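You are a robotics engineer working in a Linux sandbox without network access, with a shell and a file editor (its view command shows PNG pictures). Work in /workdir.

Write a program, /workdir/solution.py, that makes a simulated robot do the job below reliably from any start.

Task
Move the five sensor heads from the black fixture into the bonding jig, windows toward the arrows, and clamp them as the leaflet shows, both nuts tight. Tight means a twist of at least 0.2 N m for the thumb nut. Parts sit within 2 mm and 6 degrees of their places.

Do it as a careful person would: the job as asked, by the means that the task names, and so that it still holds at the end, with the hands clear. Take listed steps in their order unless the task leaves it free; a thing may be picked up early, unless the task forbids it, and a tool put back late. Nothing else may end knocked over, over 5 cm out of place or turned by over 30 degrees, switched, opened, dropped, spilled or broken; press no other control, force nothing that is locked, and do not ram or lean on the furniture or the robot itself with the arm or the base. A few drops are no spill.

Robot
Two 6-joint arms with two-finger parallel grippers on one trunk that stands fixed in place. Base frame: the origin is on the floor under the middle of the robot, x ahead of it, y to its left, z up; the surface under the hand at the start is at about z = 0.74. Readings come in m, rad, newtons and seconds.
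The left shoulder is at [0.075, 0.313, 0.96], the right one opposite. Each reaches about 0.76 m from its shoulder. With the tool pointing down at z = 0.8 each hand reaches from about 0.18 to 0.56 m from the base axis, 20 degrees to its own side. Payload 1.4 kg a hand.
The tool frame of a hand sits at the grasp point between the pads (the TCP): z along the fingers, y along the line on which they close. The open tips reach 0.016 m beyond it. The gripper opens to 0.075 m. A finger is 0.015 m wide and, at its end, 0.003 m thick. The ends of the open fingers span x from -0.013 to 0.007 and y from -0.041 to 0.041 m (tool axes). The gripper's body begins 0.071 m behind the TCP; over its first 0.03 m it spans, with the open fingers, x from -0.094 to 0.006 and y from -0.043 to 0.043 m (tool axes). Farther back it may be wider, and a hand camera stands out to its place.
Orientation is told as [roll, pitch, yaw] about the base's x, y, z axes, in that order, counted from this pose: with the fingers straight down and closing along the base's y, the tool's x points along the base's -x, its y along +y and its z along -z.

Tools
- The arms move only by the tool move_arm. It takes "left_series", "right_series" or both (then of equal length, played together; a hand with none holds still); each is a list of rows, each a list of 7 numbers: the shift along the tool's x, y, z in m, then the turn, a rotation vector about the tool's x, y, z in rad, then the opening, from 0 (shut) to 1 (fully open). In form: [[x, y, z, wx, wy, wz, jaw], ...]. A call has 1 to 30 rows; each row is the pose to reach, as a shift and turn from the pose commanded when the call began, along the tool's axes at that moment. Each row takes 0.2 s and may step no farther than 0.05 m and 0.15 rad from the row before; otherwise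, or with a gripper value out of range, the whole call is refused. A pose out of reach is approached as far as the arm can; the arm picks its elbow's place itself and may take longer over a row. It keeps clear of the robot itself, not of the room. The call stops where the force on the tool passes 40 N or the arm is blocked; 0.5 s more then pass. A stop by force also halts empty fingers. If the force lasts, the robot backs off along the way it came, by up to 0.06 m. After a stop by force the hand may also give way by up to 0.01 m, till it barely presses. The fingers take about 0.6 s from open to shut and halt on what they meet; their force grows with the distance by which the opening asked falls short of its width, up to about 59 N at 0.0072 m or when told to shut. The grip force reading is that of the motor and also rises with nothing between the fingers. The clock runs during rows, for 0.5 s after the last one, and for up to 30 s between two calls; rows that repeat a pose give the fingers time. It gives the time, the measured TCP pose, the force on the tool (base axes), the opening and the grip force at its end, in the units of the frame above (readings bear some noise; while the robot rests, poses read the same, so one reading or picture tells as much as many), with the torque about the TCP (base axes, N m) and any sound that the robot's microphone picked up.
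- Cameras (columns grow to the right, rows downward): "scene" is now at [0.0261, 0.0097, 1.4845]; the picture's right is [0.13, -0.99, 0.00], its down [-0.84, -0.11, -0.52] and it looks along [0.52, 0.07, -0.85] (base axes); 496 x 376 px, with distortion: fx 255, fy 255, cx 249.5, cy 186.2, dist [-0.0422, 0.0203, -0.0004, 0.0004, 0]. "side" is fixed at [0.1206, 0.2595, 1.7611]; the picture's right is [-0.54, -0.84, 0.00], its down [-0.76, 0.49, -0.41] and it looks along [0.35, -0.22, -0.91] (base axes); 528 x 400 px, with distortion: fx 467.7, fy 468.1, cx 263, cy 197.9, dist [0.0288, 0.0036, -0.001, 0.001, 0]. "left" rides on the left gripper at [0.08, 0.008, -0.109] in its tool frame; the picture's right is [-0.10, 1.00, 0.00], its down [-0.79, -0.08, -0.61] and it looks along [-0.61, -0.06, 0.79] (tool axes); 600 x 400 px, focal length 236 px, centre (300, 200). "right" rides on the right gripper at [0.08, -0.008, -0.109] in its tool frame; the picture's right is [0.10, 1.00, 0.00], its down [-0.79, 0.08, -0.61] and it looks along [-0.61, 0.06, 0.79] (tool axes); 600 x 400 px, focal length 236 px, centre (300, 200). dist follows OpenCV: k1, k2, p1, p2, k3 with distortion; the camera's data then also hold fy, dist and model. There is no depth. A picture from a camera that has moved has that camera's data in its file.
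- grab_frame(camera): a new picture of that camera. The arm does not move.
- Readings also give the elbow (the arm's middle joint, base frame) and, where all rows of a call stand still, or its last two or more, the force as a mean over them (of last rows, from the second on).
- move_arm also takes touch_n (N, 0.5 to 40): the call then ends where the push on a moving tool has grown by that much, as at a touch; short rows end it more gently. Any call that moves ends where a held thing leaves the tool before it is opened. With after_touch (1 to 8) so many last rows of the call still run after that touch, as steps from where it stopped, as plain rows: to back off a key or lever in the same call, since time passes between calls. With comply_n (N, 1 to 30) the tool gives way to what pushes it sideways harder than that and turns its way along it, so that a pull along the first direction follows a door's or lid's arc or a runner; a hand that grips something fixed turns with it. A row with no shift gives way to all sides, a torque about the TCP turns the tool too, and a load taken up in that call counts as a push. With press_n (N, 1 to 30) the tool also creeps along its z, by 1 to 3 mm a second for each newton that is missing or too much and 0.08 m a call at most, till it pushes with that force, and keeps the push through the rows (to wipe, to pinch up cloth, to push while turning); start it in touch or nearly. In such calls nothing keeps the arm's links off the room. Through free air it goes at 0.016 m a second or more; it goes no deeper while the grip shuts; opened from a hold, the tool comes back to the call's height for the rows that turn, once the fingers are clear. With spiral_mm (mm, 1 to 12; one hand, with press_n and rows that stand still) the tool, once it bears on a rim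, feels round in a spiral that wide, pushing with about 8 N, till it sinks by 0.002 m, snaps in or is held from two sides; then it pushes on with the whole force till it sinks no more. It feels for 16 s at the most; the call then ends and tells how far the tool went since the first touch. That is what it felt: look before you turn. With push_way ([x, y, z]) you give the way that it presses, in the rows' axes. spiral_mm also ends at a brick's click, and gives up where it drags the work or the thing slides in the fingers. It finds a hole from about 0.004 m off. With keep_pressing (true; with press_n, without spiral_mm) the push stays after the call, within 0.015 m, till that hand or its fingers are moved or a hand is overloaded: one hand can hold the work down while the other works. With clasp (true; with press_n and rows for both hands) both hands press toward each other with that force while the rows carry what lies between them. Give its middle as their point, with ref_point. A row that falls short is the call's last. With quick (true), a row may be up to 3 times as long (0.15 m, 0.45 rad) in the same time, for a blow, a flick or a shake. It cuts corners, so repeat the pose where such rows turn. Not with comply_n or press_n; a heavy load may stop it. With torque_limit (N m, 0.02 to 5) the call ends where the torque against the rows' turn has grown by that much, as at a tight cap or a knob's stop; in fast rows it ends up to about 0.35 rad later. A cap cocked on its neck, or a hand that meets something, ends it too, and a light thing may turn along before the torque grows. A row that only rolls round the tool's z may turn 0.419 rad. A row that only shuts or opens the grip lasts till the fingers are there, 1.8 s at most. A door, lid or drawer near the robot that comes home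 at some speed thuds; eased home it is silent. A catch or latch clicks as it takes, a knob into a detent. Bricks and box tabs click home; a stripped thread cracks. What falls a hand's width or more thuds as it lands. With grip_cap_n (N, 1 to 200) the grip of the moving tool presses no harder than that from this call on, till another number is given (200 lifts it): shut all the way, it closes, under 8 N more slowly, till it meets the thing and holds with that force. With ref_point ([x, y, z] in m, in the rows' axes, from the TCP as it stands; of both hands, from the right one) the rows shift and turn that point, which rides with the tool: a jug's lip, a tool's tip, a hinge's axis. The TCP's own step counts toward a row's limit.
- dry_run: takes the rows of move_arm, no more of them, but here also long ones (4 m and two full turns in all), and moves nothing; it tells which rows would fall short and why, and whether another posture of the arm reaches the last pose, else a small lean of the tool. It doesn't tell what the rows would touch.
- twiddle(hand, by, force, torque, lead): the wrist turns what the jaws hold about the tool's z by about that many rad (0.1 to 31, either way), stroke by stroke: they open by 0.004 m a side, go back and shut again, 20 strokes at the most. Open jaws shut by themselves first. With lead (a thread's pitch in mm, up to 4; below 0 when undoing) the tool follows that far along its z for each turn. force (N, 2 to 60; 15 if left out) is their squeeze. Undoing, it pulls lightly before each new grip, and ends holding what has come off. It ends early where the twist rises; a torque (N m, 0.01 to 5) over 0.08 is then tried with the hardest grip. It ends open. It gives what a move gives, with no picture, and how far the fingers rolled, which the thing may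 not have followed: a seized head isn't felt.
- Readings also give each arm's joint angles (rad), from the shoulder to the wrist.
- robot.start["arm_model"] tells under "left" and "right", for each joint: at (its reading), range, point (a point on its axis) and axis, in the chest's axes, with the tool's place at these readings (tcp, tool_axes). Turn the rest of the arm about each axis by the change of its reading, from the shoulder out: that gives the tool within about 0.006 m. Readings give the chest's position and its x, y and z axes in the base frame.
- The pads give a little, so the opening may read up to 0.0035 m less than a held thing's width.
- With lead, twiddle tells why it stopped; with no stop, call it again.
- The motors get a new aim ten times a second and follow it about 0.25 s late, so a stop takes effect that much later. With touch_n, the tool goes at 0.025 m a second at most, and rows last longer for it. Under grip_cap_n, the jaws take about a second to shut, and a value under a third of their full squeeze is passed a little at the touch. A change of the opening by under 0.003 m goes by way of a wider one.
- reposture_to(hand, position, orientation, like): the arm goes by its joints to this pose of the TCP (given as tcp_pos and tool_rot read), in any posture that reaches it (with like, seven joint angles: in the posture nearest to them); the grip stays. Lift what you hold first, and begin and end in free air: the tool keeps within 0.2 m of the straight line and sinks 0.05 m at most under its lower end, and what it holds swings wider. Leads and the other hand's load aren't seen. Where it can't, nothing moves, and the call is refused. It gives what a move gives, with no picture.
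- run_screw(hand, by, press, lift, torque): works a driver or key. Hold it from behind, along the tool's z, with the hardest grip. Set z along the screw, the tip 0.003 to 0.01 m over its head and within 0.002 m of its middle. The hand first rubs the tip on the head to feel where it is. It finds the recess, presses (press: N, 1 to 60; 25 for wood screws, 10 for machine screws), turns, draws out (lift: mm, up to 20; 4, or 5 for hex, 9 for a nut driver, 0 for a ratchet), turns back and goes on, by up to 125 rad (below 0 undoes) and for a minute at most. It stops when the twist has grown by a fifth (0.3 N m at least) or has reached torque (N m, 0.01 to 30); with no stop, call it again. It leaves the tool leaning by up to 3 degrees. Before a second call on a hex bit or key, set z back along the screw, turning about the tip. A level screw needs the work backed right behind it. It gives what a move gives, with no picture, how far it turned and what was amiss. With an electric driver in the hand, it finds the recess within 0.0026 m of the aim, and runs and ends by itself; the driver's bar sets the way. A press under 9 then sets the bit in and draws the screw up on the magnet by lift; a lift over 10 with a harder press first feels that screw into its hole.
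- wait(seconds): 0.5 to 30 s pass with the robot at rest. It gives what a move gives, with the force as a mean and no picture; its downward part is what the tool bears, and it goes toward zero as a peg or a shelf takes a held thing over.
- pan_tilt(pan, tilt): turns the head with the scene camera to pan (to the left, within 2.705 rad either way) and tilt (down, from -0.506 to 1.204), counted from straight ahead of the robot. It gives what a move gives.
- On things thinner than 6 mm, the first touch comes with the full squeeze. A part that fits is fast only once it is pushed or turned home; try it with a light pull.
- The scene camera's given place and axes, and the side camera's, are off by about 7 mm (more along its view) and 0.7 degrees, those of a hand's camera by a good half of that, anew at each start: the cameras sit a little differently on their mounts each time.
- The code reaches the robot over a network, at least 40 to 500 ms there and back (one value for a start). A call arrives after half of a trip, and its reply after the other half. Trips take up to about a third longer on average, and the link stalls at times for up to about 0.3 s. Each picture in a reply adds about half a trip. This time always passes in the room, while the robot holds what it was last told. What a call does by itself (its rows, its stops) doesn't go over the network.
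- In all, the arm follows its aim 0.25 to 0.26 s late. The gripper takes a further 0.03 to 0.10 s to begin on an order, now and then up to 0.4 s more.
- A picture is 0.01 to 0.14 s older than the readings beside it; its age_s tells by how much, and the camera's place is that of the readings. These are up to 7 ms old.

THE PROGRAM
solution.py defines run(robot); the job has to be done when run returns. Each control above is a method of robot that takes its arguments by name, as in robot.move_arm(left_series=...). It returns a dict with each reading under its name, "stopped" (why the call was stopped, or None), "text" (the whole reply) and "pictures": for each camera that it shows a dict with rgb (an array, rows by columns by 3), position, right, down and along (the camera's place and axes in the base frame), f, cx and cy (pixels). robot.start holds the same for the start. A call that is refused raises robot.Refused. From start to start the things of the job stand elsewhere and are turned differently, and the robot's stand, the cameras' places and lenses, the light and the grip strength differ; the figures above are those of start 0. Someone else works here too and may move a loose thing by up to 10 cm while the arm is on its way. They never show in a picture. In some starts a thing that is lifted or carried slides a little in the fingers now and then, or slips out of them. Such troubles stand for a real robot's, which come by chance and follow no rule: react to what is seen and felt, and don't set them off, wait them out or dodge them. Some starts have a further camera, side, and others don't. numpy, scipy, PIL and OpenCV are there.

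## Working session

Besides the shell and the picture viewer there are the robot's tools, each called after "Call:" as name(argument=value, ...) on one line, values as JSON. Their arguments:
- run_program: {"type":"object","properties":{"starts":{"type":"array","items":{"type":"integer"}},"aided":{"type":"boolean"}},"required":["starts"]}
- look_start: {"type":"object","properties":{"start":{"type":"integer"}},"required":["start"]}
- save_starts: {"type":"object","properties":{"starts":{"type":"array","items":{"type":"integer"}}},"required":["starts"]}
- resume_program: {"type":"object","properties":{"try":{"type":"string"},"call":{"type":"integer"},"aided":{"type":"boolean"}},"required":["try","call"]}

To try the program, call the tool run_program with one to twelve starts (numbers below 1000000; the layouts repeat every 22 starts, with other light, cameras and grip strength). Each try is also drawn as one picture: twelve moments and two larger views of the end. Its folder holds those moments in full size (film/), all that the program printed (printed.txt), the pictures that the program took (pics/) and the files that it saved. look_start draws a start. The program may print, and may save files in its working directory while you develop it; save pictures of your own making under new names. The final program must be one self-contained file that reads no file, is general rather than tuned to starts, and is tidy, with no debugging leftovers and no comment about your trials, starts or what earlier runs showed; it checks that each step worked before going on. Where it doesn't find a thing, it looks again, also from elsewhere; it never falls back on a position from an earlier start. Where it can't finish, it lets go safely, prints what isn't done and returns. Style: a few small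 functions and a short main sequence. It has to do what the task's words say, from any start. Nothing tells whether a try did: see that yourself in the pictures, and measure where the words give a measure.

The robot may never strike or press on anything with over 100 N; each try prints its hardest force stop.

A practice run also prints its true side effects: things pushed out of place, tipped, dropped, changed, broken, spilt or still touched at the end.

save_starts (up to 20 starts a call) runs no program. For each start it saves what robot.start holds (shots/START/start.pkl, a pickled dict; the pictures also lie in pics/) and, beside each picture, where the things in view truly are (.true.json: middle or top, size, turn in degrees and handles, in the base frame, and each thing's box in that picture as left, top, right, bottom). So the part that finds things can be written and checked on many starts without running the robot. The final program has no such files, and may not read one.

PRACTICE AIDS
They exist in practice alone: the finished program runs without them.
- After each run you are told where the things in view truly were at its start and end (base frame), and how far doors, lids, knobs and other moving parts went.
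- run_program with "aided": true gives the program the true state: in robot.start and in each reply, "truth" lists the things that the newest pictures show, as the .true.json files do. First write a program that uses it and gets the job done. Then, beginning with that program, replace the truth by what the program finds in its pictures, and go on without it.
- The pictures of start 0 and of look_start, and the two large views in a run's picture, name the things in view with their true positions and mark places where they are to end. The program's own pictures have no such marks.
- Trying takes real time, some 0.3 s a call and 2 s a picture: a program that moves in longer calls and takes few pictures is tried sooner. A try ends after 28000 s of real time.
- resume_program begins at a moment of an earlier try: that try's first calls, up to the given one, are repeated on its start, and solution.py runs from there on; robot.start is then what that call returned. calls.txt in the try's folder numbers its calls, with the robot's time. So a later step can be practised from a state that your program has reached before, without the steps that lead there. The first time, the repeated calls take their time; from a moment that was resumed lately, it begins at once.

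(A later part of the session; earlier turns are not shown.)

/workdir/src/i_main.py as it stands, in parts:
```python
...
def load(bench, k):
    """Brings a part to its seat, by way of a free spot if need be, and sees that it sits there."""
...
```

```bash
cd /workdir; cat src/h_*.py src/i_*.py
```

```text
# ---------------------------------------------------------------- looking closely

def locate(arm, picture, thing, span, turns=(0,), doubt=None):
    """Finds a part in a hand's picture, near where it lay and at that level; tells whether it is there."""
    doubt = doubt or (span / 4 / MM, span / 4 / MM, .1 if arm.fixed else .6)
    guesses = [thing.pose @ pose(turn=turn * EZ) for turn in turns]
    T, share = picture.find(thing.kind, guesses, span, spread(np.array(doubt), np.array([.05, .05, 10])))
    note('locate', kind=thing.kind.name, T=T, before=thing.pose, share=share, cam=picture.camera)
    if share > thing.kind.likeness:
        lift = pose((thing.pose[2, 3] - T[2, 3]) * EZ)
        thing.pose, thing.rough, arm.fix = lift @ T, False, lift @ arm.fix
    return share > thing.kind.likeness


def inspect(bench, thing):
    """Takes a close look at a part and its neighbours."""
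    arm, place = bench.nearest(thing), thing.pose[:3, 3].copy()
    bench.park(but=arm)
    arm.travel(viewpoint(arm, place, 0, .1, .19, .2), jaw=OPEN)
    near = [thing, *(other for other in bench.loose if other is not thing and norm(other.pose[:3, 3] - place) < .045)]
    picture = bench.look(arm, *near)
    for other in near:
        locate(arm, picture, other, .016, other.kind.headings)
    if thing.rough:
        raise Trouble(f"the {thing.kind.name} is not where it was")
    shift = pose((place - thing.pose[:3, 3]) * (not arm.fixed))
    for other in near:
        other.pose = other.pose if other.rough else shift @ other.pose


def examine(bench, arm, thing):
    """Finds a part on the jig from two sides, which tells its height too."""
    mark, A, b = thing.kind.size * EZ * .9, [], []
    bench.park(but=arm)
    for turn, lean in (-.6, .1), (.6, .4):
        arm.travel(viewpoint(arm, thing.pose[:3, 3], turn, lean, .15, .2), jaw=OPEN)
        picture = bench.look(arm, thing)
        if not (locate(arm, picture, thing, .004) or locate(arm, picture, thing, .014, thing.kind.headings)):
            raise Trouble(f"the {thing.kind.name} is not to be seen on the jig")
        ray = apply(thing.pose, mark) - picture.camera[:3, 3]
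        A.append(np.cross(ray / norm(ray), np.eye(3)))
        b.append(A[-1] @ picture.camera[:3, 3])
    thing.pose = flat(*np.linalg.lstsq(np.vstack(A), np.concatenate(b))[0] - mark, heading(thing.pose))


def in_hand(arm, picture):
    """Where the held part is, and the line of sight to it. A picture hardly tells its distance, so that is kept."""
    kind, T, eye = arm.held.kind, arm.tool @ arm.hold, picture.camera[:3, 3]
    sight = apply(T, kind.size * EZ / 2) - eye
    ray = sight / norm(sight)
    if kind is BAR:
        seen, share = picture.find(kind, [T], .008, spread(np.array([3, 1, 2]), np.array([.5, 3, 1])))
    else:
        side = np.cross(arm.tool[:3, 1], ray) / norm(np.cross(arm.tool[:3, 1], ray))
        about = inv(T) @ pose(eye + sight, Rotation.from_matrix(np.c_[side, np.cross(ray, side), ray]).as_rotvec())
        seen, share = picture.find(kind, [T], .008, spread(np.array([2, 1, .02]), np.array([.5, 1.2, .5])), about)
    note('inhand', kind=kind.name, T=seen, before=T, share=share, cam=picture.camera, moved=tw(inv(T) @ seen))
    if share < .5:
        raise Trouble(f"the {kind.name} is not to be seen between the fingers")
    return seen, ray


# ---------------------------------------------------------------- picking and placing

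RISE = 10 * MM


def line_up(arm, aim, tolerance, rise):
    """Nudges a hand, about rise above the pose that aim tells after each look, until its shoulder alone
    can lower it to there."""
    for leeway in 1, 1.2, 1.5, 1.8, 2.1, 2.5, 3, 4, 6:
        goal, about = aim()
        if arm.tool[2, 3] - goal[2, 3] < rise - 6 * MM:
            arm.lift(goal[2, 3] + rise - arm.tool[2, 3])
        step, off = arm.correction(goal, tolerance, about)
        note('line', off=off, step=step, height=arm.tool[2, 3] - goal[2, 3])
        if off < leeway:
            return goal
        arm.nudge(step)
    raise Trouble(f"the {arm.side} hand does not come to its aim")


def above(arm, T, height):
    """The pose from which the shoulder alone lowers the tool by height to T."""
    return arm.fix @ arm.model(arm.swing(arm.joints(T), T[2, 3] + height))[0]


def come_beside(bench, arm, thing, grip):
    """Brings the open fingers down on both sides of a part."""
    def sight():
        picture = bench.look(arm, thing)
        found = locate(arm, picture, thing, .012, doubt=(1.5, 1.5, .2) if arm.fixed else None)
        if kind is NUT:
            thing.pose = flat(*thing.pose[:3, 3], heading(arm.tool @ inv(grip.take)))
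        return found

    def aim():
        if not sight():
            raise Trouble(f"the {kind.name} is not where it was")
        return thing.pose @ grip.take, pose(PINCH)

    kind, rise = thing.kind, thing.kind.size[2] - grip.height + 8 * MM
    bench.park(but=arm)
    arm.travel(above(arm, thing.pose @ grip.take, rise), jaw=grip.opening(arm, thing.pose @ grip.take))
    for _ in range(4):
        goal = line_up(arm, aim, spread(np.array([1.2, 1, 1.2]), np.array([3, 4, 2.5])), rise)
        arm.sink_to(goal[2, 3])
        if not sight() and grip.lean < 45 * DEG:
            raise Trouble(f"the {kind.name} is not between the fingers")
        high = (arm.tool - thing.pose @ grip.take)[2, 3]
        note('depth', high=high, miss=tw(inv(arm.tool) @ thing.pose @ grip.take))
        if (-2.5 if kind is HEAD else -5) * MM < high < 1.9 * MM:
            return
        arm.lift(rise - high)
    raise Trouble(f"the fingers do not come down beside the {kind.name}")


def pick(bench, thing, move):
    """Takes a part up and learns how it sits in the hand."""
    arm, grip, kind, thing.pose = move.arm, move.grip, thing.kind, move.source
    come_beside(bench, arm, thing, grip)
    arm.set_gap(grip.width - kind.squeeze)
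    note('shut', gap=arm.gap, force=arm.robot.last[arm.side + '_finger_force'])
    if not -2.5 * MM < arm.gap - grip.width < 1 * MM:
        raise Trouble(f"the fingers did not shut on the {kind.name}")
    miss = twist(inv(arm.tool @ pose(PINCH)) @ thing.pose @ grip.take @ pose(PINCH))
    arm.held, arm.grip = thing, grip
    arm.hold = pose(PINCH) @ pose(miss[:3] * (1, 0, 1), miss[4] * EY) @ pose(-PINCH) @ inv(grip.keep)
    note('held', miss=miss / spread(1, 1), fixed=arm.fixed)
    arm.lift(.014)


def release(arm):
    arm.set_gap(arm.grip.opening(arm, arm.tool))
    arm.held = None
    arm.lift(.016)


def hover(arm, T, height=None):
    """Carries the held part to a little above T."""
    arm.travel(above(arm, T @ inv(arm.hold), RISE + 3 * MM), height or arm.grip.carry)


def put_down(arm, T):
    """Sets the held part down on the table."""
    hover(arm, T)
    arm.bear((arm.tool - T @ inv(arm.hold))[2, 3])
    arm.held.pose, arm.held.rough = arm.tool @ arm.hold, True
    release(arm)


def lower(bench, arm, T, tolerance, beyond):
    """Lines the held part up with T and lowers it to there, and lightly on; tells where it has come to rest."""
    def aim():
        seen = in_hand(arm, bench.look(arm))[0]
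        return T @ inv(seen) @ arm.tool, inv(arm.tool) @ seen

    if norm((arm.tool @ arm.hold - T)[:2, 3]) > .02:
        hover(arm, T, .05)
    goal = line_up(arm, aim, tolerance, RISE)
    arm.bear(arm.tool[2, 3] - goal[2, 3] + beyond)
    return in_hand(arm, bench.look(arm))


def gauging_spot(bench, arm, entry):
    """Where the held part can be rested on the jig beside its seat. A pad goes on the plate, lest it tip its head."""
    spots = [pose((x, 0, -entry[2, 3])) @ entry for x in (-.036, .036) if arm.held.kind is PAD]
    spot = easiest(arm, arm.grip, spots, arm.grip.keep, bench.solids(arm.held), np.inf)[1]
    return pose(4.5 * MM * EY) @ entry if spot is None else spot


def gauge(bench, arm, spot):
    """Rests the held part on a spot whose known height tells the part's distance from the camera."""
    for _ in range(3):
        T, ray = lower(bench, arm, spot, spread(np.array([1.5, 1.5 if spot[2, 3] < MM else 1, 1]), 3), 0)
        high = (T[2, 3] + apply(T, arm.held.kind.corners)[:, 2].min()) / 2 - spot[2, 3]
        note('gauge', high=high, miss=tw(inv(spot) @ T))
        if high > 5 * MM:
            break
        arm.hold = inv(arm.tool) @ pose(-ray * high / ray[2]) @ T
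        arm.lift(RISE)
        if abs(high) < 2 * MM:
            return
    raise Trouble(f"the {arm.held.kind.name} does not come to rest on the jig")


def insert(bench, arm, seat):
    """Sets the held part into its seat, trying a little to each side where it lands on the rim."""
    kind, odd = arm.held.kind, 0
    entry, turn = pose(kind.entry * EZ) @ seat, {BAR: (2, 1, .25), NUT: (1.5, 1.5, 20)}.get(kind, (3, 3, 1))
    offsets = [(0, 0), (-.7, 0), (.7, 0), (0, .7), (0, -.7), (-1.3, 0), (1.3, 0)]
    spot = entry if kind is BAR else gauging_spot(bench, arm, entry)
    hover(arm, spot)
    for k in range(12):
        if k % 6 == 0 and kind is not BAR:
            gauge(bench, arm, spot)
        aim = pose(np.r_[offsets[0], 0] * MM) @ entry
        T = lower(bench, arm, aim, spread(np.array([.4, .4, 1]), np.array(turn)), min(kind.entry, 3 * MM))[0]
        if kind is BAR and apply(T, kind.corners[::2])[:, 2].max() < entry[2, 3] - 3 * MM:
            arm.slide(pose(-3 * MM * EZ) @ seat @ inv(T) @ arm.tool, 3 * MM)
            T = in_hand(arm, bench.look(arm))[0]
        high = T[2, 3] - seat[2, 3]
        note('contact', high=high, miss=tw(inv(seat) @ T), aim=offsets[0])
        if -3 * MM < high < min(kind.entry * .5, 3 * MM) and norm(T[:2, 3] - seat[:2, 3]) < 2.5 * MM:
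            arm.held.pose = flat(*seat[:3, 3], heading(seat))
            return release(arm)
        if norm(T[:2, 3] - aim[:2, 3]) < .6 * MM:
            offsets.append(offsets.pop(0))
        arm.lift(kind.entry + RISE - high)
        odd += kind is PAD and not -3 * MM < high < kind.entry + 1.3 * MM
        if odd > 1:
            break
    raise Trouble(f"the {kind.name} does not go into its seat")


def let_go(bench, arm):
    """Frees a hand after a step has failed; what it still holds goes to a free spot."""
    if arm.held and abs(arm.gap - arm.grip.width) < 3 * MM and arm.jaw < arm.gap - MM:
        kind, solids = arm.held.kind, bench.solids(arm.held)
        spots = [T for spot in itertools.islice(free_spots(bench, arm.held), 24) for T in kind.alike(spot)]
        spot = easiest(arm, arm.grip, spots, arm.grip.keep, solids, np.inf)[1]
        if spot is None:
            raise Trouble(f"there is no room for the {kind.name}")
        put_down(arm, spot)
    elif arm.jaw < arm.gap - MM and arm.tool[2, 3] < .08:
        arm.set_gap(arm.gap + 9 * MM)
    arm.held = None


# ---------------------------------------------------------------- turning the nuts

BAR_TOP = 31.5 * MM
SLIPPING, TIGHT, JAMMED = .38, .52, .8


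def stroke(arm, nut):
    """A grip for turning a nut, and the headings of the longest clockwise stroke that the arm has room for."""
    x, y = nut.pose[:2, 3] - arm.root[:2, 3]
    for half, lean in itertools.product(np.arange(1.5, .2, -.25), (20, 25, 30, 35)):
        grip, yaws = Grip(NUT, 0, lean * DEG, 0, 2 * MM, 0), np.arctan2(y, x) + np.arange(half, -half - .01, -.125)
        if all((arm.room(flat(*nut.pose[:3, 3], yaw) @ grip.keep) > (.15, .15, .2, .15, .15, .15)).all() for yaw in yaws):
            return grip, yaws
    raise Trouble("the thumb nut is out of reach")


def follow_nut(bench, arm, nut, stud):
    """Finds how far down its stud a nut has come."""
    picture = bench.look(arm, nut)
    if not locate(arm, picture, nut, .006):
        raise Trouble("the thumb nut is not to be seen on its stud")
    ray = apply(nut.pose, .012 * EZ) - picture.camera[:3, 3]
    nut.pose = flat(*stud, nut.pose[2, 3] + ray[2] * (stud - nut.pose[:2, 3]) @ ray[:2] / (ray[:2] @ ray[:2]))


def turn_nut(arm, path, down):
    """Grips a nut and takes the tool along a path, in short parts once the nut is down on the bar.
    Tells whether the twist rose enough, or rose until the fingers slipped."""
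    arm.set_gap(0)
    peak, rows = 0, 2 if down else 12
    for k in range(1, len(path), rows):
        arm.follow([arm.joints(T) for T in path[k:k + rows]])
        note('twist', torque=arm.torque, gap=arm.gap, lag=(arm.command - arm.q) * 1000)
        if arm.torque > (TIGHT if down else JAMMED) or down and peak > max(arm.torque, SLIPPING):
            return True
        peak = max(peak, arm.torque)
    return False


def turn_down(bench, nut, tight):
    """Turns a nut down its stud, stroke by stroke, until it nearly meets the bar or until it is tight on it."""
    arm, stud = bench.nearest(nut), np.array([0, np.sign(nut.pose[1, 3]) * STUDS[1] * MM])
    examine(bench, arm, nut)
    grip, yaws = stroke(arm, nut)
    nut.pose, lead = flat(*stud, nut.pose[2, 3], yaws[0]), np.zeros(3)
    come_beside(bench, arm, nut, grip)
    follow_nut(bench, arm, nut, stud)
    for _ in range(int(70 / np.ptp(yaws))):
        path = [flat(*nut.pose[:3, 3] - 1.5 * MM * EZ, yaw) @ grip.keep for yaw in yaws]
        done = not tight and nut.pose[2, 3] < BAR_TOP + .9 * MM or turn_nut(arm, path, nut.pose[2, 3] < BAR_TOP + 1.7 * MM)
        arm.set_gap(grip.width + 11 * MM)
        if done:
            break
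        arm.follow([arm.joints(pose(lead + 1.5 * MM * EZ) @ T) for T in path[-2::-1]])
        follow_nut(bench, arm, nut, stud)
        miss = (flat(*nut.pose[:3, 3], yaws[0]) @ grip.keep - arm.tool)[:3, 3]
        lead = np.clip(lead + .7 * miss, -6 * MM, 6 * MM)
        note('stroke', z=nut.pose[2, 3] * 1000, miss=miss * 1000, fixed=arm.fixed)
    arm.lift(.018)
    examine(bench, arm, nut)
    note('tight', T=nut.pose, done=done, tight=tight)
    if not done or nut.pose[2, 3] > BAR_TOP + 1.6 * MM:
        raise Trouble("the thumb nut does not come down on the bar")
# ---------------------------------------------------------------- the job

SEATS = [*((HEAD, flat(0, y * MM, 3.85 * MM)) for y in POCKETS), *((PAD, flat(0, y * MM, 9.8 * MM)) for y in POCKETS),
         (BAR, flat(0, 0, 20.8 * MM, np.pi / 2)), *((NUT, flat(0, y * MM, 38 * MM)) for y in STUDS)]
BAR_SEAT, NUT_SEATS = 10, (11, 12)


def bring_forward(bench):
    """Moves the bar from behind the jig to its front, and what else the loaded jig would bar the way to."""
    bench.survey()
    for thing in [thing for thing in bench.loose if thing.kind is not HEAD and thing.pose[0, 3] > .08]:
        inspect(bench, thing)
        spots, solids = list(itertools.islice(free_spots(bench, thing), 8)), bench.solids(thing)
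        load = block(26, 240, 0, 46) if thing.kind is NUT else block(26, 170, 0, 21)
        now, later = (Move(bench.arms, thing.kind, thing.pose, spots, solids + more) for more in ([], [solid(load * MM)]))
        note('early', what=thing.kind.name, at=thing.pose, now=now.cost, later=later.cost)
        if now.arm and (thing.kind is BAR or later.cost > now.cost + .5):
            note('plan', move=now, thing=thing)
            pick(bench, thing, now)
            put_down(now.arm, now.target)


def choose(bench, kind, seat):
    """The handiest part of a kind that can be taken, and its next move."""
    bench.survey()
    alike = [thing for thing in bench.loose if thing.kind is kind or {thing.kind, kind} == {PAD, NUT}]
    alike.sort(key=lambda thing: (thing.kind is not kind, norm(thing.pose[:2, 3] - seat[:2, 3] + (.1, 0))))
    trouble = Trouble(f"no {kind.name} is to be seen")
    for thing in [thing for thing in bench.strays if thing.kind is kind] + alike:
        try:
            if thing in bench.strays:
                bench.strays.remove(thing)
                examine(bench, bench.nearest(thing), thing)
            else:
                thing.kind = kind
                inspect(bench, thing)
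            return thing, plan(bench, thing, seat)
        except Trouble as why:
            note('skip', why=str(why))
            trouble = why
    raise trouble


def check(bench, k):
    """Looks whether the part in a seat sits right; if not, the seat counts as empty again."""
    (kind, seat), thing = SEATS[k], bench.seated.pop(k)
    bench.strays.append(thing)
    examine(bench, bench.nearest(thing), thing)
    miss, turn = (thing.pose - seat)[:3, 3], wrapped(heading(thing.pose) - heading(seat), 2 * np.pi / len(kind.turns))
    aside, high, turned = {BAR: (4, 1.5, 2), NUT: (4, 3, 180)}.get(kind, (1.7, .9, 4.5))
    note('seated', what=kind.name, miss=miss * 1000, turn=turn / DEG)
    if norm(miss[:2]) < aside * MM and miss[2] < high * MM and abs(turn) < turned * DEG:
        bench.seated[k] = bench.strays.pop()
    note('trouble' if k not in bench.seated else 'fine', why=f'MISPLACED {k} {miss * 1000} {turn / DEG:.0f}')


def review(bench):
    """Checks the heads and pads that nothing lies on."""
    for k, thing in list(bench.seated.items()):
        over = apply(thing.pose, (thing.kind.size[2] + 3 * MM) * EZ)
        if k < BAR_SEAT and all(outside(solid(other.body()), over) > 2 * MM for other in bench.on_jig):
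            check(bench, k)


def load(bench, k):
    """Brings a part to its seat, by way of a free spot if need be, and sees that it sits there."""
    kind, seat = SEATS[k]
    thing, move = choose(bench, kind, seat)
    note('plan', move=move, thing=thing)
    pick(bench, thing, move)
    if move.target[2, 3] < 0:
        return put_down(move.arm, move.target)
    head = (bench.seated[k - 5].pose - seat)[:2, 3] if kind is PAD else np.zeros(2)
    insert(bench, move.arm, flat(*.7 * head, 0) @ move.target)
    bench.seated[k] = thing
    check(bench, k)


def attempt(bench, step, *args):
    """Frees the hands and takes a step; tells whether it worked."""
    try:
        for arm in bench.arms:
            let_go(bench, arm)
        step(bench, *args)
        note('mark', bench=bench)
        return True
    except (Trouble, bench.robot.Refused) as trouble:
        note('trouble', why=str(trouble)[:90])
        return False


def persist(bench, step, *args):
    return any(attempt(bench, step, *args) for _ in range(5))


def fill(bench, count):
    """Loads parts until the first count seats are taken; after a mishap it checks those already in the jig."""
    failures = np.zeros(count)
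    while empty := [k for k in range(count) if k not in bench.seated]:
        failures[empty[0]] += 1
        if failures.max() > 9:
            raise Trouble(f"no {SEATS[empty[0]][0].name} comes to its seat")
        if not attempt(bench, load, empty[0]):
            persist(bench, review)


def clamp(bench):
    """Runs one nut down to the bar, so that the bar stays level; then tightens the other, and the first."""
    first, second = (bench.seated[k] for k in NUT_SEATS)
    for nut, tight in (first, False), (second, True), (first, True):
        if not persist(bench, turn_down, nut, tight):
            raise Trouble("a thumb nut is not tight")


def run(robot):
    bench = None
    try:
        bench = Bench(robot)
        persist(bench, bring_forward)
        for _ in range(3):
            fill(bench, BAR_SEAT)
            if persist(bench, review) and len(bench.seated) >= BAR_SEAT:
                break
        fill(bench, len(SEATS))
        clamp(bench)
        print("Done: five sensor heads are clamped in the jig, and both nuts are tight.")
    except (Trouble, robot.Refused) as trouble:
        missing = [kind.name for k, (kind, _) in enumerate(SEATS) if not bench or k not in bench.seated]
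        counts = "".join(f"{missing.count(name)} x {name} not in place; " for name in dict.fromkeys(missing))
        print(f"Not done ({trouble}): {counts}the nuts are not both tight.")
    if bench:
        persist(bench, Bench.park)
```

```bash
cd /workdir; cat lg.py tt.py lq.py lp.py tmp/v.py; ls runs | tail -30
```

```text
import sys
exec(open('dv.py').read())
L=load(sys.argv[1]); a,b=int(sys.argv[2]),int(sys.argv[3]); tags=sys.argv[4].split(',') if len(sys.argv)>4 else None
def f(v,k=''):
    if isinstance(v,np.ndarray):
        if v.shape==(4,4): return str(tw(v).round(1)) if k not in('tool',) else str((v[:3,3]*1000).round(1))
        return str((v*(1000 if k in('step',) else 1)).round(1))
    if isinstance(v,(float,np.floating)): return '%.2f'%(v*(1000 if k in('high','height','gap') else 1))
    return str(v)
for l in L:
    if a<=l['n']<=b and l['tag'] not in('call','start','survey') and (tags is None or l['tag'] in tags):
        print(l['n'],l['tag'],' '.join(f'{k}={f(v,k)}' for k,v in l.items() if k not in('n','tag','shot','cam','before','kind','side')))
import pickle,sys,numpy as np
# true places near a point: RUN a b x y [radius]
L=pickle.load(open(f'/workdir/runs/{sys.argv[1]}/log.pkl','rb')); a,b=int(sys.argv[2]),int(sys.argv[3]); c=np.array([float(x) for x in sys.argv[4:6]])/1000; r=float(sys.argv[6])/1000 if len(sys.argv)>6 else .02; old=None
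for l in L:
    if l['tag']=='call' and a<=l['n']<=b and l['r'].get('truth'):
        s=' '.join('%s(%.0f,%.0f,%.0f t%s y%.0f)'%(t['name'].split()[-1],*np.array(t['centre'])*1000,t.get('tilt'),t['yaw']) for t in l['r']['truth'] if np.hypot(*(t['centre'][:2]-c))<r)
        if s!=old: print(l['n'],s)
        old=s
import sys
exec(open('dv.py').read())
L=load(sys.argv[1]); a,b=int(sys.argv[2]),int(sys.argv[3])
for l in L:
    if a<=l['n']<=b and l['tag']=='call' and l['name']!='grab_frame':
        s=[k for k in l['args'] if k.endswith('_series')]; side=s[0][:-7] if s else l['args'].get('hand','left')
        r=l['r']; j=np.array(r[side+'_joint angles'])[[0,1,3,4,5,6]]
        print(l['n'],side[0],len(l['args'][s[0]]) if s else l['name'],(j*1000).round().astype(int),(np.array(r[side+'_tcp_pos'])*1000).round(1),np.array(r[side+'_force']).round(1),'gap %.1f'%(r[side+'_finger_gap']*1000),(r['stopped'] or '')[:70])
import sys
exec(open('dv.py').read())
L=load(sys.argv[1]); ns=[int(x) for x in sys.argv[2].split(',')]; K={k.name:k for k in(HEAD,PAD,NUT,BAR)}
box=eval(sys.argv[3]) if len(sys.argv)>3 else (90,64); sc=int(sys.argv[4]) if len(sys.argv)>4 else 5; ims=[]
for n in ns:
    ls=[l for l in L if l['n']==n and l['tag'] in('inhand','locate')]; lk=[l for l in L if l['n']==n and l['tag']=='look']
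    if not ls: print('none',n); continue
    l=ls[-1]; hand=[solid(apply(lk[-1]['tool'],p)) for p in(*fingers(lk[-1]['gap']),PALM)]
    p=Picture(l['shot'],l['cam'],hand); T=l['T'] if l['T'] is not None else l['before']
    fin=np.vstack([dots(f[:8],.002) for f in fingers(lk[-1]['gap'])])[:0]
    tips=np.array([apply(lk[-1]['tool'],(7*MM,s*(lk[-1]['gap']/2+y),15.5*MM)) for s in(-1,1) for y in(0,.003)])
    ims.append(label(overlay(p,[(JIG_EDGES,np.eye(4)),(tips,np.eye(4)),(K[l['kind']].edges,T)],sc,box,gamma=.8),str(n)))
mont(ims,'tmp/a.png',max(1,1500//(box[0]*sc)))
import sys
exec(open('dv.py').read())
L=load(sys.argv[1]); ns=[int(x) for x in sys.argv[2].split(',')]; K={k.name:k for k in(HEAD,PAD,NUT,BAR)}; ims=[]
box=eval(sys.argv[3]) if len(sys.argv)>3 else None; sc=int(sys.argv[4]) if len(sys.argv)>4 else 2
for n in ns:
    ls=[l for l in L if l['n']==n and l['tag'] in('inhand','locate')]; lk=[l for l in L if l['n']==n and l['tag']=='look'][-1]
    p=Picture(lk['shot'],lk['cam'],[solid(apply(lk['tool'],p)) for p in(*fingers(lk['gap']),PALM)])
    im=overlay(p,[(JIG_EDGES,np.eye(4))]+[(K[l['kind']].edges,l['T']) for l in ls[-1:] if l['T'] is not None],sc,None,gamma=.8)
    if box: im=im[box[1]*sc:box[3]*sc,box[0]*sc:box[2]*sc].copy()
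    ims.append(label(im,str(n)))
mont(ims,'tmp/a.png',max(1,1500//ims[0].shape[1]))
021_start7
022_start7
023_start7
024_start7
025_start7
026_start0
026_start1
026_start15
026_start5
027_start0
027_start15
028_start15
029_start0
029_start1
029_start12
029_start15
029_start3
029_start5
030_start23
030_start25
030_start26
030_start30
030_start31
030_start33
030_start34
030_start36
030_start37
030_start40
030_start41
030_start43
```

```bash
cd /workdir; python3 lg.py 030_start40 300 360; python3 lq.py 030_start40 332 346
```

```text
301 look tool=[  8.8 -59.7  61.8] gap=75.00 fixed=True share=0.83 count=204
301 locate T=[  0.3 -72.4   9.8   0.    0.   -0.4] share=0.77
301 seated what=pressure pad miss=[ 0.3 -0.2 -0.4] turn=-0.43
301 fine why=MISPLACED 5 [ 0.29 -0.23 -0.36] -0
307 look tool=[-126.8   30.9   59. ] gap=74.70 fixed=True share=0.93 count=188
307 locate T=[-134.9   40.5  -12.     0.    -0.    -4.2] share=0.91
307 plan what=pressure pad at=[-134.9   40.5  -12.     0.    -0.    -4.2] arm=right grip=y0 l20 r0 a0 to=[  0.  -36.    9.8   0.    0.    0. ] cost=0.15
312 look tool=[-136.2   49.6   22.6] gap=32.10 fixed=True share=0.63 count=106
312 locate T=[-135.7   40.9  -12.2   -0.    -0.    -5.7] share=0.90
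312 line off=4.38 step=[ 0.   0.   0.   8.6 29.2 34.1] height=14.37
315 look tool=[-133.9   46.6   22.8] gap=32.10 fixed=True share=0.63 count=106
315 locate T=[-135.8   40.7  -12.2    0.     0.    -4.4] share=0.94
315 line off=0.74 step=[  0.    0.    0.   -1.7   0.4 -17.8] height=14.58
317 look tool=[-137.    42.7   11. ] gap=32.10 fixed=False share=0.59 count=87
317 locate T=[-134.1   40.9  -12.8    0.     0.    -4.9] share=0.99
317 depth high=3.35 miss=[-0.2 -1.6  3.7  0.   0.5 -0.8]
319 look tool=[-134.1   46.1   20.8] gap=32.10 fixed=True share=0.66 count=105
319 locate T=[-135.6   40.7  -12.2    0.     0.    -5.1] share=0.90
319 line off=0.83 step=[ 0.   0.   0.   1.1  2.  -7.1] height=12.57
322 look tool=[-137.8   42.     8.6] gap=32.10 fixed=True share=0.63 count=90
322 locate T=[-135.4   40.9  -12.1    0.     0.    -3.7] share=0.93
322 depth high=0.29 miss=[-0.6 -0.9  0.6 -0.7  0.5 -1.7]
323 shut gap=17.30 force=26.30
323 held miss=[-0.5 -1.3  1.3 -0.7  0.6 -1.6] fixed=True
326 look tool=[-32.2 -36.1  34.2] gap=17.30 fixed=True share=0.77 count=222
326 inhand T=[-28.4 -35.6  13.8   0.7  -1.1  -1.2] share=0.78 moved=[ 0.7  0.3  1.  -0.1  0.2  0.1]
326 line off=2.77 step=[  0.   -0.    0.    0.1 -24.2 -14.5] height=13.76
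328 look tool=[-34.3 -33.7  33.8] gap=17.20 fixed=True share=0.83 count=234
328 inhand T=[-30.7 -33.   13.4   1.3  -0.9   0.2] share=0.84 moved=[ 0.7  0.1  1.  -0.1 -0.3  0. ]
328 line off=0.52 step=[ 0.  -0.   0.   0.5 -2.8  3. ] height=13.32
330 look tool=[-38.9 -36.8  19.6] gap=17.20 fixed=True share=0.78 count=204
330 inhand T=[-35.1 -36.4  -0.    0.4   0.1   0.1] share=0.67 moved=[ 1.4  0.3  1.9 -0.  -0.8 -0. ]
330 gauge high=-0.09 miss=[ 0.7 -0.5 -0.   0.4  0.1  0.1]
333 look tool=[  2.4 -31.7  41.2] gap=17.20 fixed=True share=0.87 count=270
333 inhand T=[  6.1 -31.2  20.8   1.1  -1.9  -0.4] share=0.82 moved=[-0.7 -0.2 -1.  -0.1 -0.   0.1]
333 line off=12.22 step=[ 0.  -0.   0.  18.8  2.  -7.6] height=6.88
336 look tool=[ -2.  -35.   40.3] gap=17.20 fixed=True share=0.84 count=261
336 inhand T=[  1.3 -34.6  19.8   0.2  -0.7  -0. ] share=0.80 moved=[-0.7 -0.1 -1.  -0.2  0.2  0.2]
336 line off=2.09 step=[ 0.   0.   0.  -3.1  1.9 -1. ] height=5.98
339 look tool=[ -0.8 -34.7  40.7] gap=17.20 fixed=True share=0.88 count=275
339 inhand T=[  2.6 -34.4  20.2   0.2  -1.1  -0.1] share=0.82 moved=[-0.7 -0.1 -1.  -0.2  0.1  0.1]
339 line off=0.98 step=[ 0.  -0.   0.   1.2 -1.3 -2.2] height=6.32
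341 look tool=[ -2.4 -35.9  29. ] gap=17.20 fixed=True share=0.86 count=259
341 inhand T=[  0.7 -35.6   8.5  -0.3  -0.3  -0.1] share=0.90 moved=[-0.7  0.1 -1.  -0.2  0.2  0.1]
341 contact high=-1.33 miss=[ 0.6  0.3 -1.3 -0.3 -0.3 -0.1] aim=(0, 0)
345 look tool=[ 14.6 -38.9  69.9] gap=74.70 fixed=True share=0.91 count=299
345 locate T=[  0.6 -34.    9.8  -0.    0.    5.9] share=0.59
347 look tool=[  8.8 -20.3  60.6] gap=74.70 fixed=True share=0.84 count=228
347 locate T=[  0.3 -33.9   9.8  -0.    0.    5. ] share=0.47
347 locate T=[  0.3 -34.    9.8  -0.    0.    4.9] share=0.48
347 trouble why=the pressure pad is not to be seen on the jig
352 look tool=[-1.2 -8.9 56.7] gap=74.70 fixed=True share=0.87 count=220
352 locate T=[-0.1  0.6  3.9  0.   0.  -0.6] share=0.85
354 look tool=[17.7 -2.3 42.3] gap=74.70 fixed=True share=0.93 count=303
354 locate T=[-0.2  0.4  3.9  0.   0.   1.4] share=0.82
354 seated what=sensor head miss=[ 0.   0.4 -0.2] turn=1.36
354 fine why=MISPLACED 2 [ 0.02  0.39 -0.2 ] 1
356 look tool=[ 5.2 19.2 51.7] gap=74.70 fixed=True share=0.88 count=220
356 locate T=[ 0.1 36.2  3.3  0.   0.   0.2] share=0.76
358 look tool=[18.  34.9 42.1] gap=74.70 fixed=True share=0.91 count=287
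358 locate T=[ 0.3 36.3  3.3  0.   0.   2.1] share=0.80
358 seated what=sensor head miss=[-0.   0.3 -0.3] turn=2.15
358 fine why=MISPLACED 3 [-0.01  0.34 -0.25] 2
332 r 8 [ 564  911 1250  613 1733  564] [499.9 -26.4 796.7] [ 1.1 -0.3  2.5] gap 17.2 
334 r 2 [ 562  909 1250  628 1735  553] [497.4 -29.4 796.5] [-1.7 -0.7 -0.7] gap 17.2 
335 r 2 [ 564  909 1250  637 1735  560] [495.7 -29.8 796.1] [-1.6 -0.3  0. ] gap 17.2 
337 r 2 [ 564  909 1248  630 1738  560] [497.1 -28.9 796.7] [ 0.4  0.3 -0.5] gap 17.2 
338 r 2 [ 564  909 1248  632 1738  560] [496.8 -29.2 796.6] [ 0.3 -0.3 -1.3] gap 17.2 
340 r 8 [ 564  937 1250  621 1738  560] [495.  -30.9 783.4] [-2.1 -1.6  3.3] gap 17.2 
342 r 8 [ 564  934 1248  623 1738  560] [495.5 -30.3 784.8] [-0.5 -0.6 -0.2] gap 30.2 
343 r 7 [ 564  899 1246  625 1738  560] [500.8 -27.3 802.9] [ 4.3  2.8 -1.3] gap 30.2 
344 r 12 [ 520 1093  768 1049 1669  529] [512.1 -34.3 824.4] [0.2 0.4 1.3] gap 74.7 
346 r 20 [ 532  927 1141  698 1339 -529] [506.7 -17.6 816.4] [0.6 0.9 1.8] gap 74.7 
```

```bash
cd /workdir; python3 lg.py 030_start26 505 535; python3 lq.py 030_start26 515 532; python3 - <<'E'
import pickle,numpy as np
for run,a,b in (('030_start40',338,346),('030_start26',521,530)):
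    L=pickle.load(open(f'/workdir/runs/{run}/log.pkl','rb'))
    for l in L:
        if l['tag']=='call' and a<=l['n']<=b and l['r'].get('truth'):
            print(l['n'],l['name'],' '.join('%s(%.0f,%.0f,%.0f t%s y%.0f)'%(t['name'].split()[-1],*np.array(t['centre'])*1000,t.get('tilt'),t['yaw']) for t in l['r']['truth'] if ('pad' in t['name'] or 'head' in t['name']) and .45<t['centre'][0]<.56))
E
```

```text
505 look tool=[-209.1  -84.6   26.4] gap=34.60 fixed=False share=1.00 count=18
505 locate T=[-217.   -79.3  -12.     0.     0.   -90.4] share=0.97
505 line off=0.82 step=[ 0.   0.   0.  -3.2  3.3 -0.9] height=17.94
508 look tool=[-217.3  -76.6    8.4] gap=34.60 fixed=False share=0.93 count=13
508 locate T=[-217.1  -79.4  -12.1    0.     0.   -90.4] share=0.96
508 depth high=0.16 miss=[-1.   0.3  0.5  0.6 -0.7  0. ]
509 shut gap=17.00 force=34.80
509 held miss=[-1.1 -0.8  0.9  0.8 -0.6  0.1] fixed=False
513 look tool=[38.5 69.9 33.9] gap=17.00 fixed=True share=0.89 count=186
513 inhand T=[42.2 69.7 13.4 -0.8 -2.5 -0.6] share=0.92 moved=[ 0.3 -0.   0.3 -0.1 -0.7  0.1]
513 line off=1.04 step=[ 0.  -0.   0.   3.6 -8.3 -7.8] height=13.28
516 look tool=[37.2 71.1 33.6] gap=17.00 fixed=True share=0.87 count=183
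516 inhand T=[40.8 71.  13.1 -0.4 -2.2  0.1] share=0.94 moved=[ 0.3 -0.1  0.3 -0.1 -0.7  0.1]
516 line off=0.50 step=[ 0.   0.   0.  -2.7 -0.2  1.5] height=12.94
518 look tool=[31.7 72.  19.4] gap=17.00 fixed=True share=0.84 count=184
518 inhand T=[34.8 72.1 -1.2  0.  -0.2  0. ] share=0.89 moved=[ 0.3  0.1  0.4 -0.1 -0.4  0. ]
518 gauge high=-1.21 miss=[-1.2  0.2 -1.2  0.  -0.2  0. ]
521 look tool=[ 3.7 70.2 46.4] gap=17.00 fixed=True share=0.89 count=258
521 inhand T=[ 5.8 70.  27.1 -0.4 -0.2 -0.3] share=0.94 moved=[-0.1 -0.2  0.1 -0.   1.7 -0.1]
521 line off=2.20 step=[ 0.  -0.   0.   1.2 -5.4 -3.8] height=13.31
523 look tool=[ 3.5 70.8 46.2] gap=17.00 fixed=True share=0.90 count=258
523 inhand T=[ 5.6 70.8 27.  -0.3 -0.2  0.1] share=0.87 moved=[-0.1 -0.1  0.1 -0.   1.7 -0.1]
523 line off=0.59 step=[ 0.  -0.   0.  -0.1 -0.2  1.9] height=13.16
525 look tool=[-2.1 71.8 29.2] gap=17.00 fixed=True share=0.86 count=216
525 inhand T=[-0.7 71.9  9.9  0.1  2.   0.1] share=0.74 moved=[-0.1 -0.2  0.1 -0.   1.9 -0. ]
525 contact high=0.14 miss=[-0.7 -0.   0.1  0.1  2.   0.1] aim=(0, 0)
529 look tool=[11.4 58.6 55.3] gap=74.90 fixed=True share=0.88 count=227
529 locate T=[-0.1 73.8  9.8 -0.   0.  -0.6] share=0.65
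531 look tool=[ 3.  73.2 58.2] gap=74.90 fixed=True share=0.86 count=184
531 locate T=[ 0.2 73.6  9.8 -0.   0.   0.2] share=0.59
531 seated what=pressure pad miss=[ 0.   1.7 -0. ] turn=0.21
531 fine why=MISPLACED 9 [ 0.04  1.68 -0.01] 0
534 look tool=[  3.2 -80.8  61.3] gap=74.90 fixed=True share=0.83 count=140
534 locate T=[ -0.2 -71.7   9.5   0.   -0.   -0.2] share=0.93
515 l 2 [ 173  840 1424  534 1646  218] [537.1 219.3 784.8] [-1.1  1.3 -0.6] gap 17.0 
517 l 9 [ 175  873 1424  534 1648  218] [531.3 220.3 769.9] [-2.6  0.9  5.6] gap 17.0 
519 l 6 [ 173  846 1424  532 1646  218] [536.4 220.  781.7] [ 3.8 -0.1 -1.9] gap 17.0 
520 l 7 [ 188  702 1621  476 1649  227] [503.3 218.8 796.7] [ 0.6 -0.3  1.9] gap 17.0 
522 l 2 [ 188  702 1621  476 1653  232] [503.5 219.2 797. ] [ 0.4 -0.3 -0.6] gap 17.0 
524 l 10 [ 188  744 1621  473 1653  232] [497.2 220.4 779.6] [-1.8 -0.2  3.1] gap 17.0 
526 l 8 [ 188  742 1621  473 1653  232] [497.6 220.4 780.4] [ 1.  0. -1.] gap 28.2 
527 l 8 [ 187  702 1621  471 1653  232] [504.5 219.5 797.1] [ 3.5 -0.8 -2. ] gap 28.2 
528 l 17 [ 234  965 1084 1028 1543 -476] [509.6 208.7 807.9] [0.1 0.1 1.3] gap 74.9 
530 l 20 [ 206  681 1606  545 1813  642] [503.9 221.8 808.8] [-0.1  0.4  1.7] gap 74.9 
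532 l 15 [ 367  848 1154  895 1571  -28] [509.7 128.7 842.9] [-9.   3.8 -0.8] gap 74.9 
338 move_arm head(500,72,761 t0 y0) pad(501,-34,779 t0 y-180) head(500,36,761 t0 y0) head(500,0,761 t0 y0) pad(500,-72,767 t0 y-180) head(500,-36,761 t0 y0) pad(543,-327,749 t0 y49) head(500,-72,761 t0 y0)
339 grab_frame head(500,72,761 t0 y0) pad(501,-34,779 t0 y-180) head(500,36,761 t0 y0) head(500,0,761 t0 y0) pad(500,-72,767 t0 y-180) head(500,-36,761 t0 y0) pad(543,-327,749 t0 y49) head(500,-72,761 t0 y0)
340 move_arm head(500,72,761 t0 y0) pad(500,-36,767 t1 y-180) head(500,36,761 t0 y0) head(500,0,761 t0 y0) pad(500,-72,767 t0 y-180) head(500,-36,761 t1 y0) pad(543,-327,749 t0 y49) head(500,-72,761 t0 y0)
341 grab_frame head(500,72,761 t0 y0) pad(500,-36,767 t1 y-180) head(500,36,761 t0 y0) head(500,0,761 t0 y0) pad(500,-72,767 t0 y-180) head(500,-36,761 t1 y0) pad(543,-327,749 t0 y49) head(500,-72,761 t0 y0)
342 move_arm head(500,72,761 t0 y0) pad(500,-34,769 t13 y-180) head(500,36,761 t0 y0) head(500,0,761 t0 y0) pad(500,-72,767 t0 y-180) head(500,-36,761 t0 y0) pad(543,-327,749 t0 y49) head(500,-72,761 t0 y0)
343 move_arm head(500,72,761 t0 y0) pad(500,-34,769 t13 y-180) head(500,36,761 t0 y0) head(500,0,761 t0 y0) pad(500,-72,767 t0 y-180) head(500,-36,761 t0 y0) pad(543,-327,749 t0 y49) head(500,-72,761 t0 y0)
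344 move_arm head(500,72,761 t0 y0) pad(500,-34,769 t13 y-180) head(500,36,761 t0 y0) head(500,0,761 t0 y0) pad(500,-72,767 t0 y-180) head(500,-36,761 t0 y0) pad(543,-327,749 t0 y49) head(500,-72,761 t0 y0)
345 grab_frame head(500,72,761 t0 y0) pad(500,-34,769 t13 y-180) head(500,36,761 t0 y0) head(500,0,761 t0 y0) pad(500,-72,767 t0 y-180) head(500,-36,761 t0 y0) pad(543,-327,749 t0 y49) head(500,-72,761 t0 y0)
346 move_arm head(500,72,761 t0 y0) pad(500,-34,769 t13 y-180) head(500,36,761 t0 y0) head(500,0,761 t0 y0) pad(500,-72,767 t0 y-180) head(500,-36,761 t0 y0) pad(543,-327,749 t0 y49) head(500,-72,761 t0 y0)
521 grab_frame head(500,222,761 t0 y0) pad(506,220,785 t2 y0) head(500,186,761 t0 y0) pad(500,114,767 t0 y179) head(500,150,761 t0 y0) pad(500,186,767 t0 y180) head(500,114,761 t0 y0) pad(500,150,767 t0 y-1) head(500,78,761 t0 y0) pad(500,78,767 t0 y-180)
522 move_arm head(500,222,761 t0 y0) pad(506,221,784 t2 y0) head(500,186,761 t0 y0) pad(500,114,767 t0 y179) head(500,150,761 t0 y0) pad(500,186,767 t0 y180) head(500,114,761 t0 y0) pad(500,150,767 t0 y-1) head(500,78,761 t0 y0) pad(500,78,767 t0 y-180)
523 grab_frame head(500,222,761 t0 y0) pad(506,221,784 t2 y0) head(500,186,761 t0 y0) pad(500,114,767 t0 y179) head(500,150,761 t0 y0) pad(500,186,767 t0 y180) head(500,114,761 t0 y0) pad(500,150,767 t0 y-1) head(500,78,761 t0 y0) pad(500,78,767 t0 y-180)
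524 move_arm head(500,222,761 t1 y0) pad(500,222,767 t1 y0) head(500,186,761 t0 y0) pad(500,114,767 t0 y179) head(500,150,761 t0 y0) pad(500,186,767 t0 y180) head(500,114,761 t0 y0) pad(500,150,767 t0 y-1) head(500,78,761 t0 y0) pad(500,78,767 t0 y-180)
525 grab_frame head(500,222,761 t1 y0) pad(500,222,767 t1 y0) head(500,186,761 t0 y0) pad(500,114,767 t0 y179) head(500,150,761 t0 y0) pad(500,186,767 t0 y180) head(500,114,761 t0 y0) pad(500,150,767 t0 y-1) head(500,78,761 t0 y0) pad(500,78,767 t0 y-180)
526 move_arm head(500,222,761 t0 y0) pad(500,223,769 t12 y0) head(500,186,761 t0 y0) pad(500,114,767 t0 y179) head(500,150,761 t0 y0) pad(500,186,767 t0 y180) head(500,114,761 t0 y0) pad(500,150,767 t0 y-1) head(500,78,761 t0 y0) pad(500,78,767 t0 y-180)
527 move_arm head(500,222,761 t0 y0) pad(500,223,769 t12 y0) head(500,186,761 t0 y0) pad(500,114,767 t0 y179) head(500,150,761 t0 y0) pad(500,186,767 t0 y180) head(500,114,761 t0 y0) pad(500,150,767 t0 y-1) head(500,78,761 t0 y0) pad(500,78,767 t0 y-180)
528 move_arm head(500,222,761 t0 y0) pad(500,223,769 t12 y0) head(500,186,761 t0 y0) pad(500,114,767 t0 y179) head(500,150,761 t0 y0) pad(500,186,767 t0 y180) head(500,114,761 t0 y0) pad(500,150,767 t0 y-1) head(500,78,761 t0 y0) pad(500,78,767 t0 y-180)
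529 grab_frame head(500,222,761 t0 y0) pad(500,223,769 t12 y0) head(500,186,761 t0 y0) pad(500,114,767 t0 y179) head(500,150,761 t0 y0) pad(500,186,767 t0 y180) head(500,114,761 t0 y0) pad(500,150,767 t0 y-1) head(500,78,761 t0 y0) pad(500,78,767 t0 y-180)
530 move_arm head(500,222,761 t0 y0) pad(500,223,769 t12 y0) head(500,186,761 t0 y0) pad(500,114,767 t0 y179) head(500,150,761 t0 y0) pad(500,186,767 t0 y180) head(500,114,761 t0 y0) pad(500,150,767 t0 y-1) head(500,78,761 t0 y0) pad(500,78,767 t0 y-180)
```

```bash
cd /workdir; python3 tmp/v.py 030_start40 339,341,345,347 '(220,90,380,230)' 4
```

```text
(no output)
```

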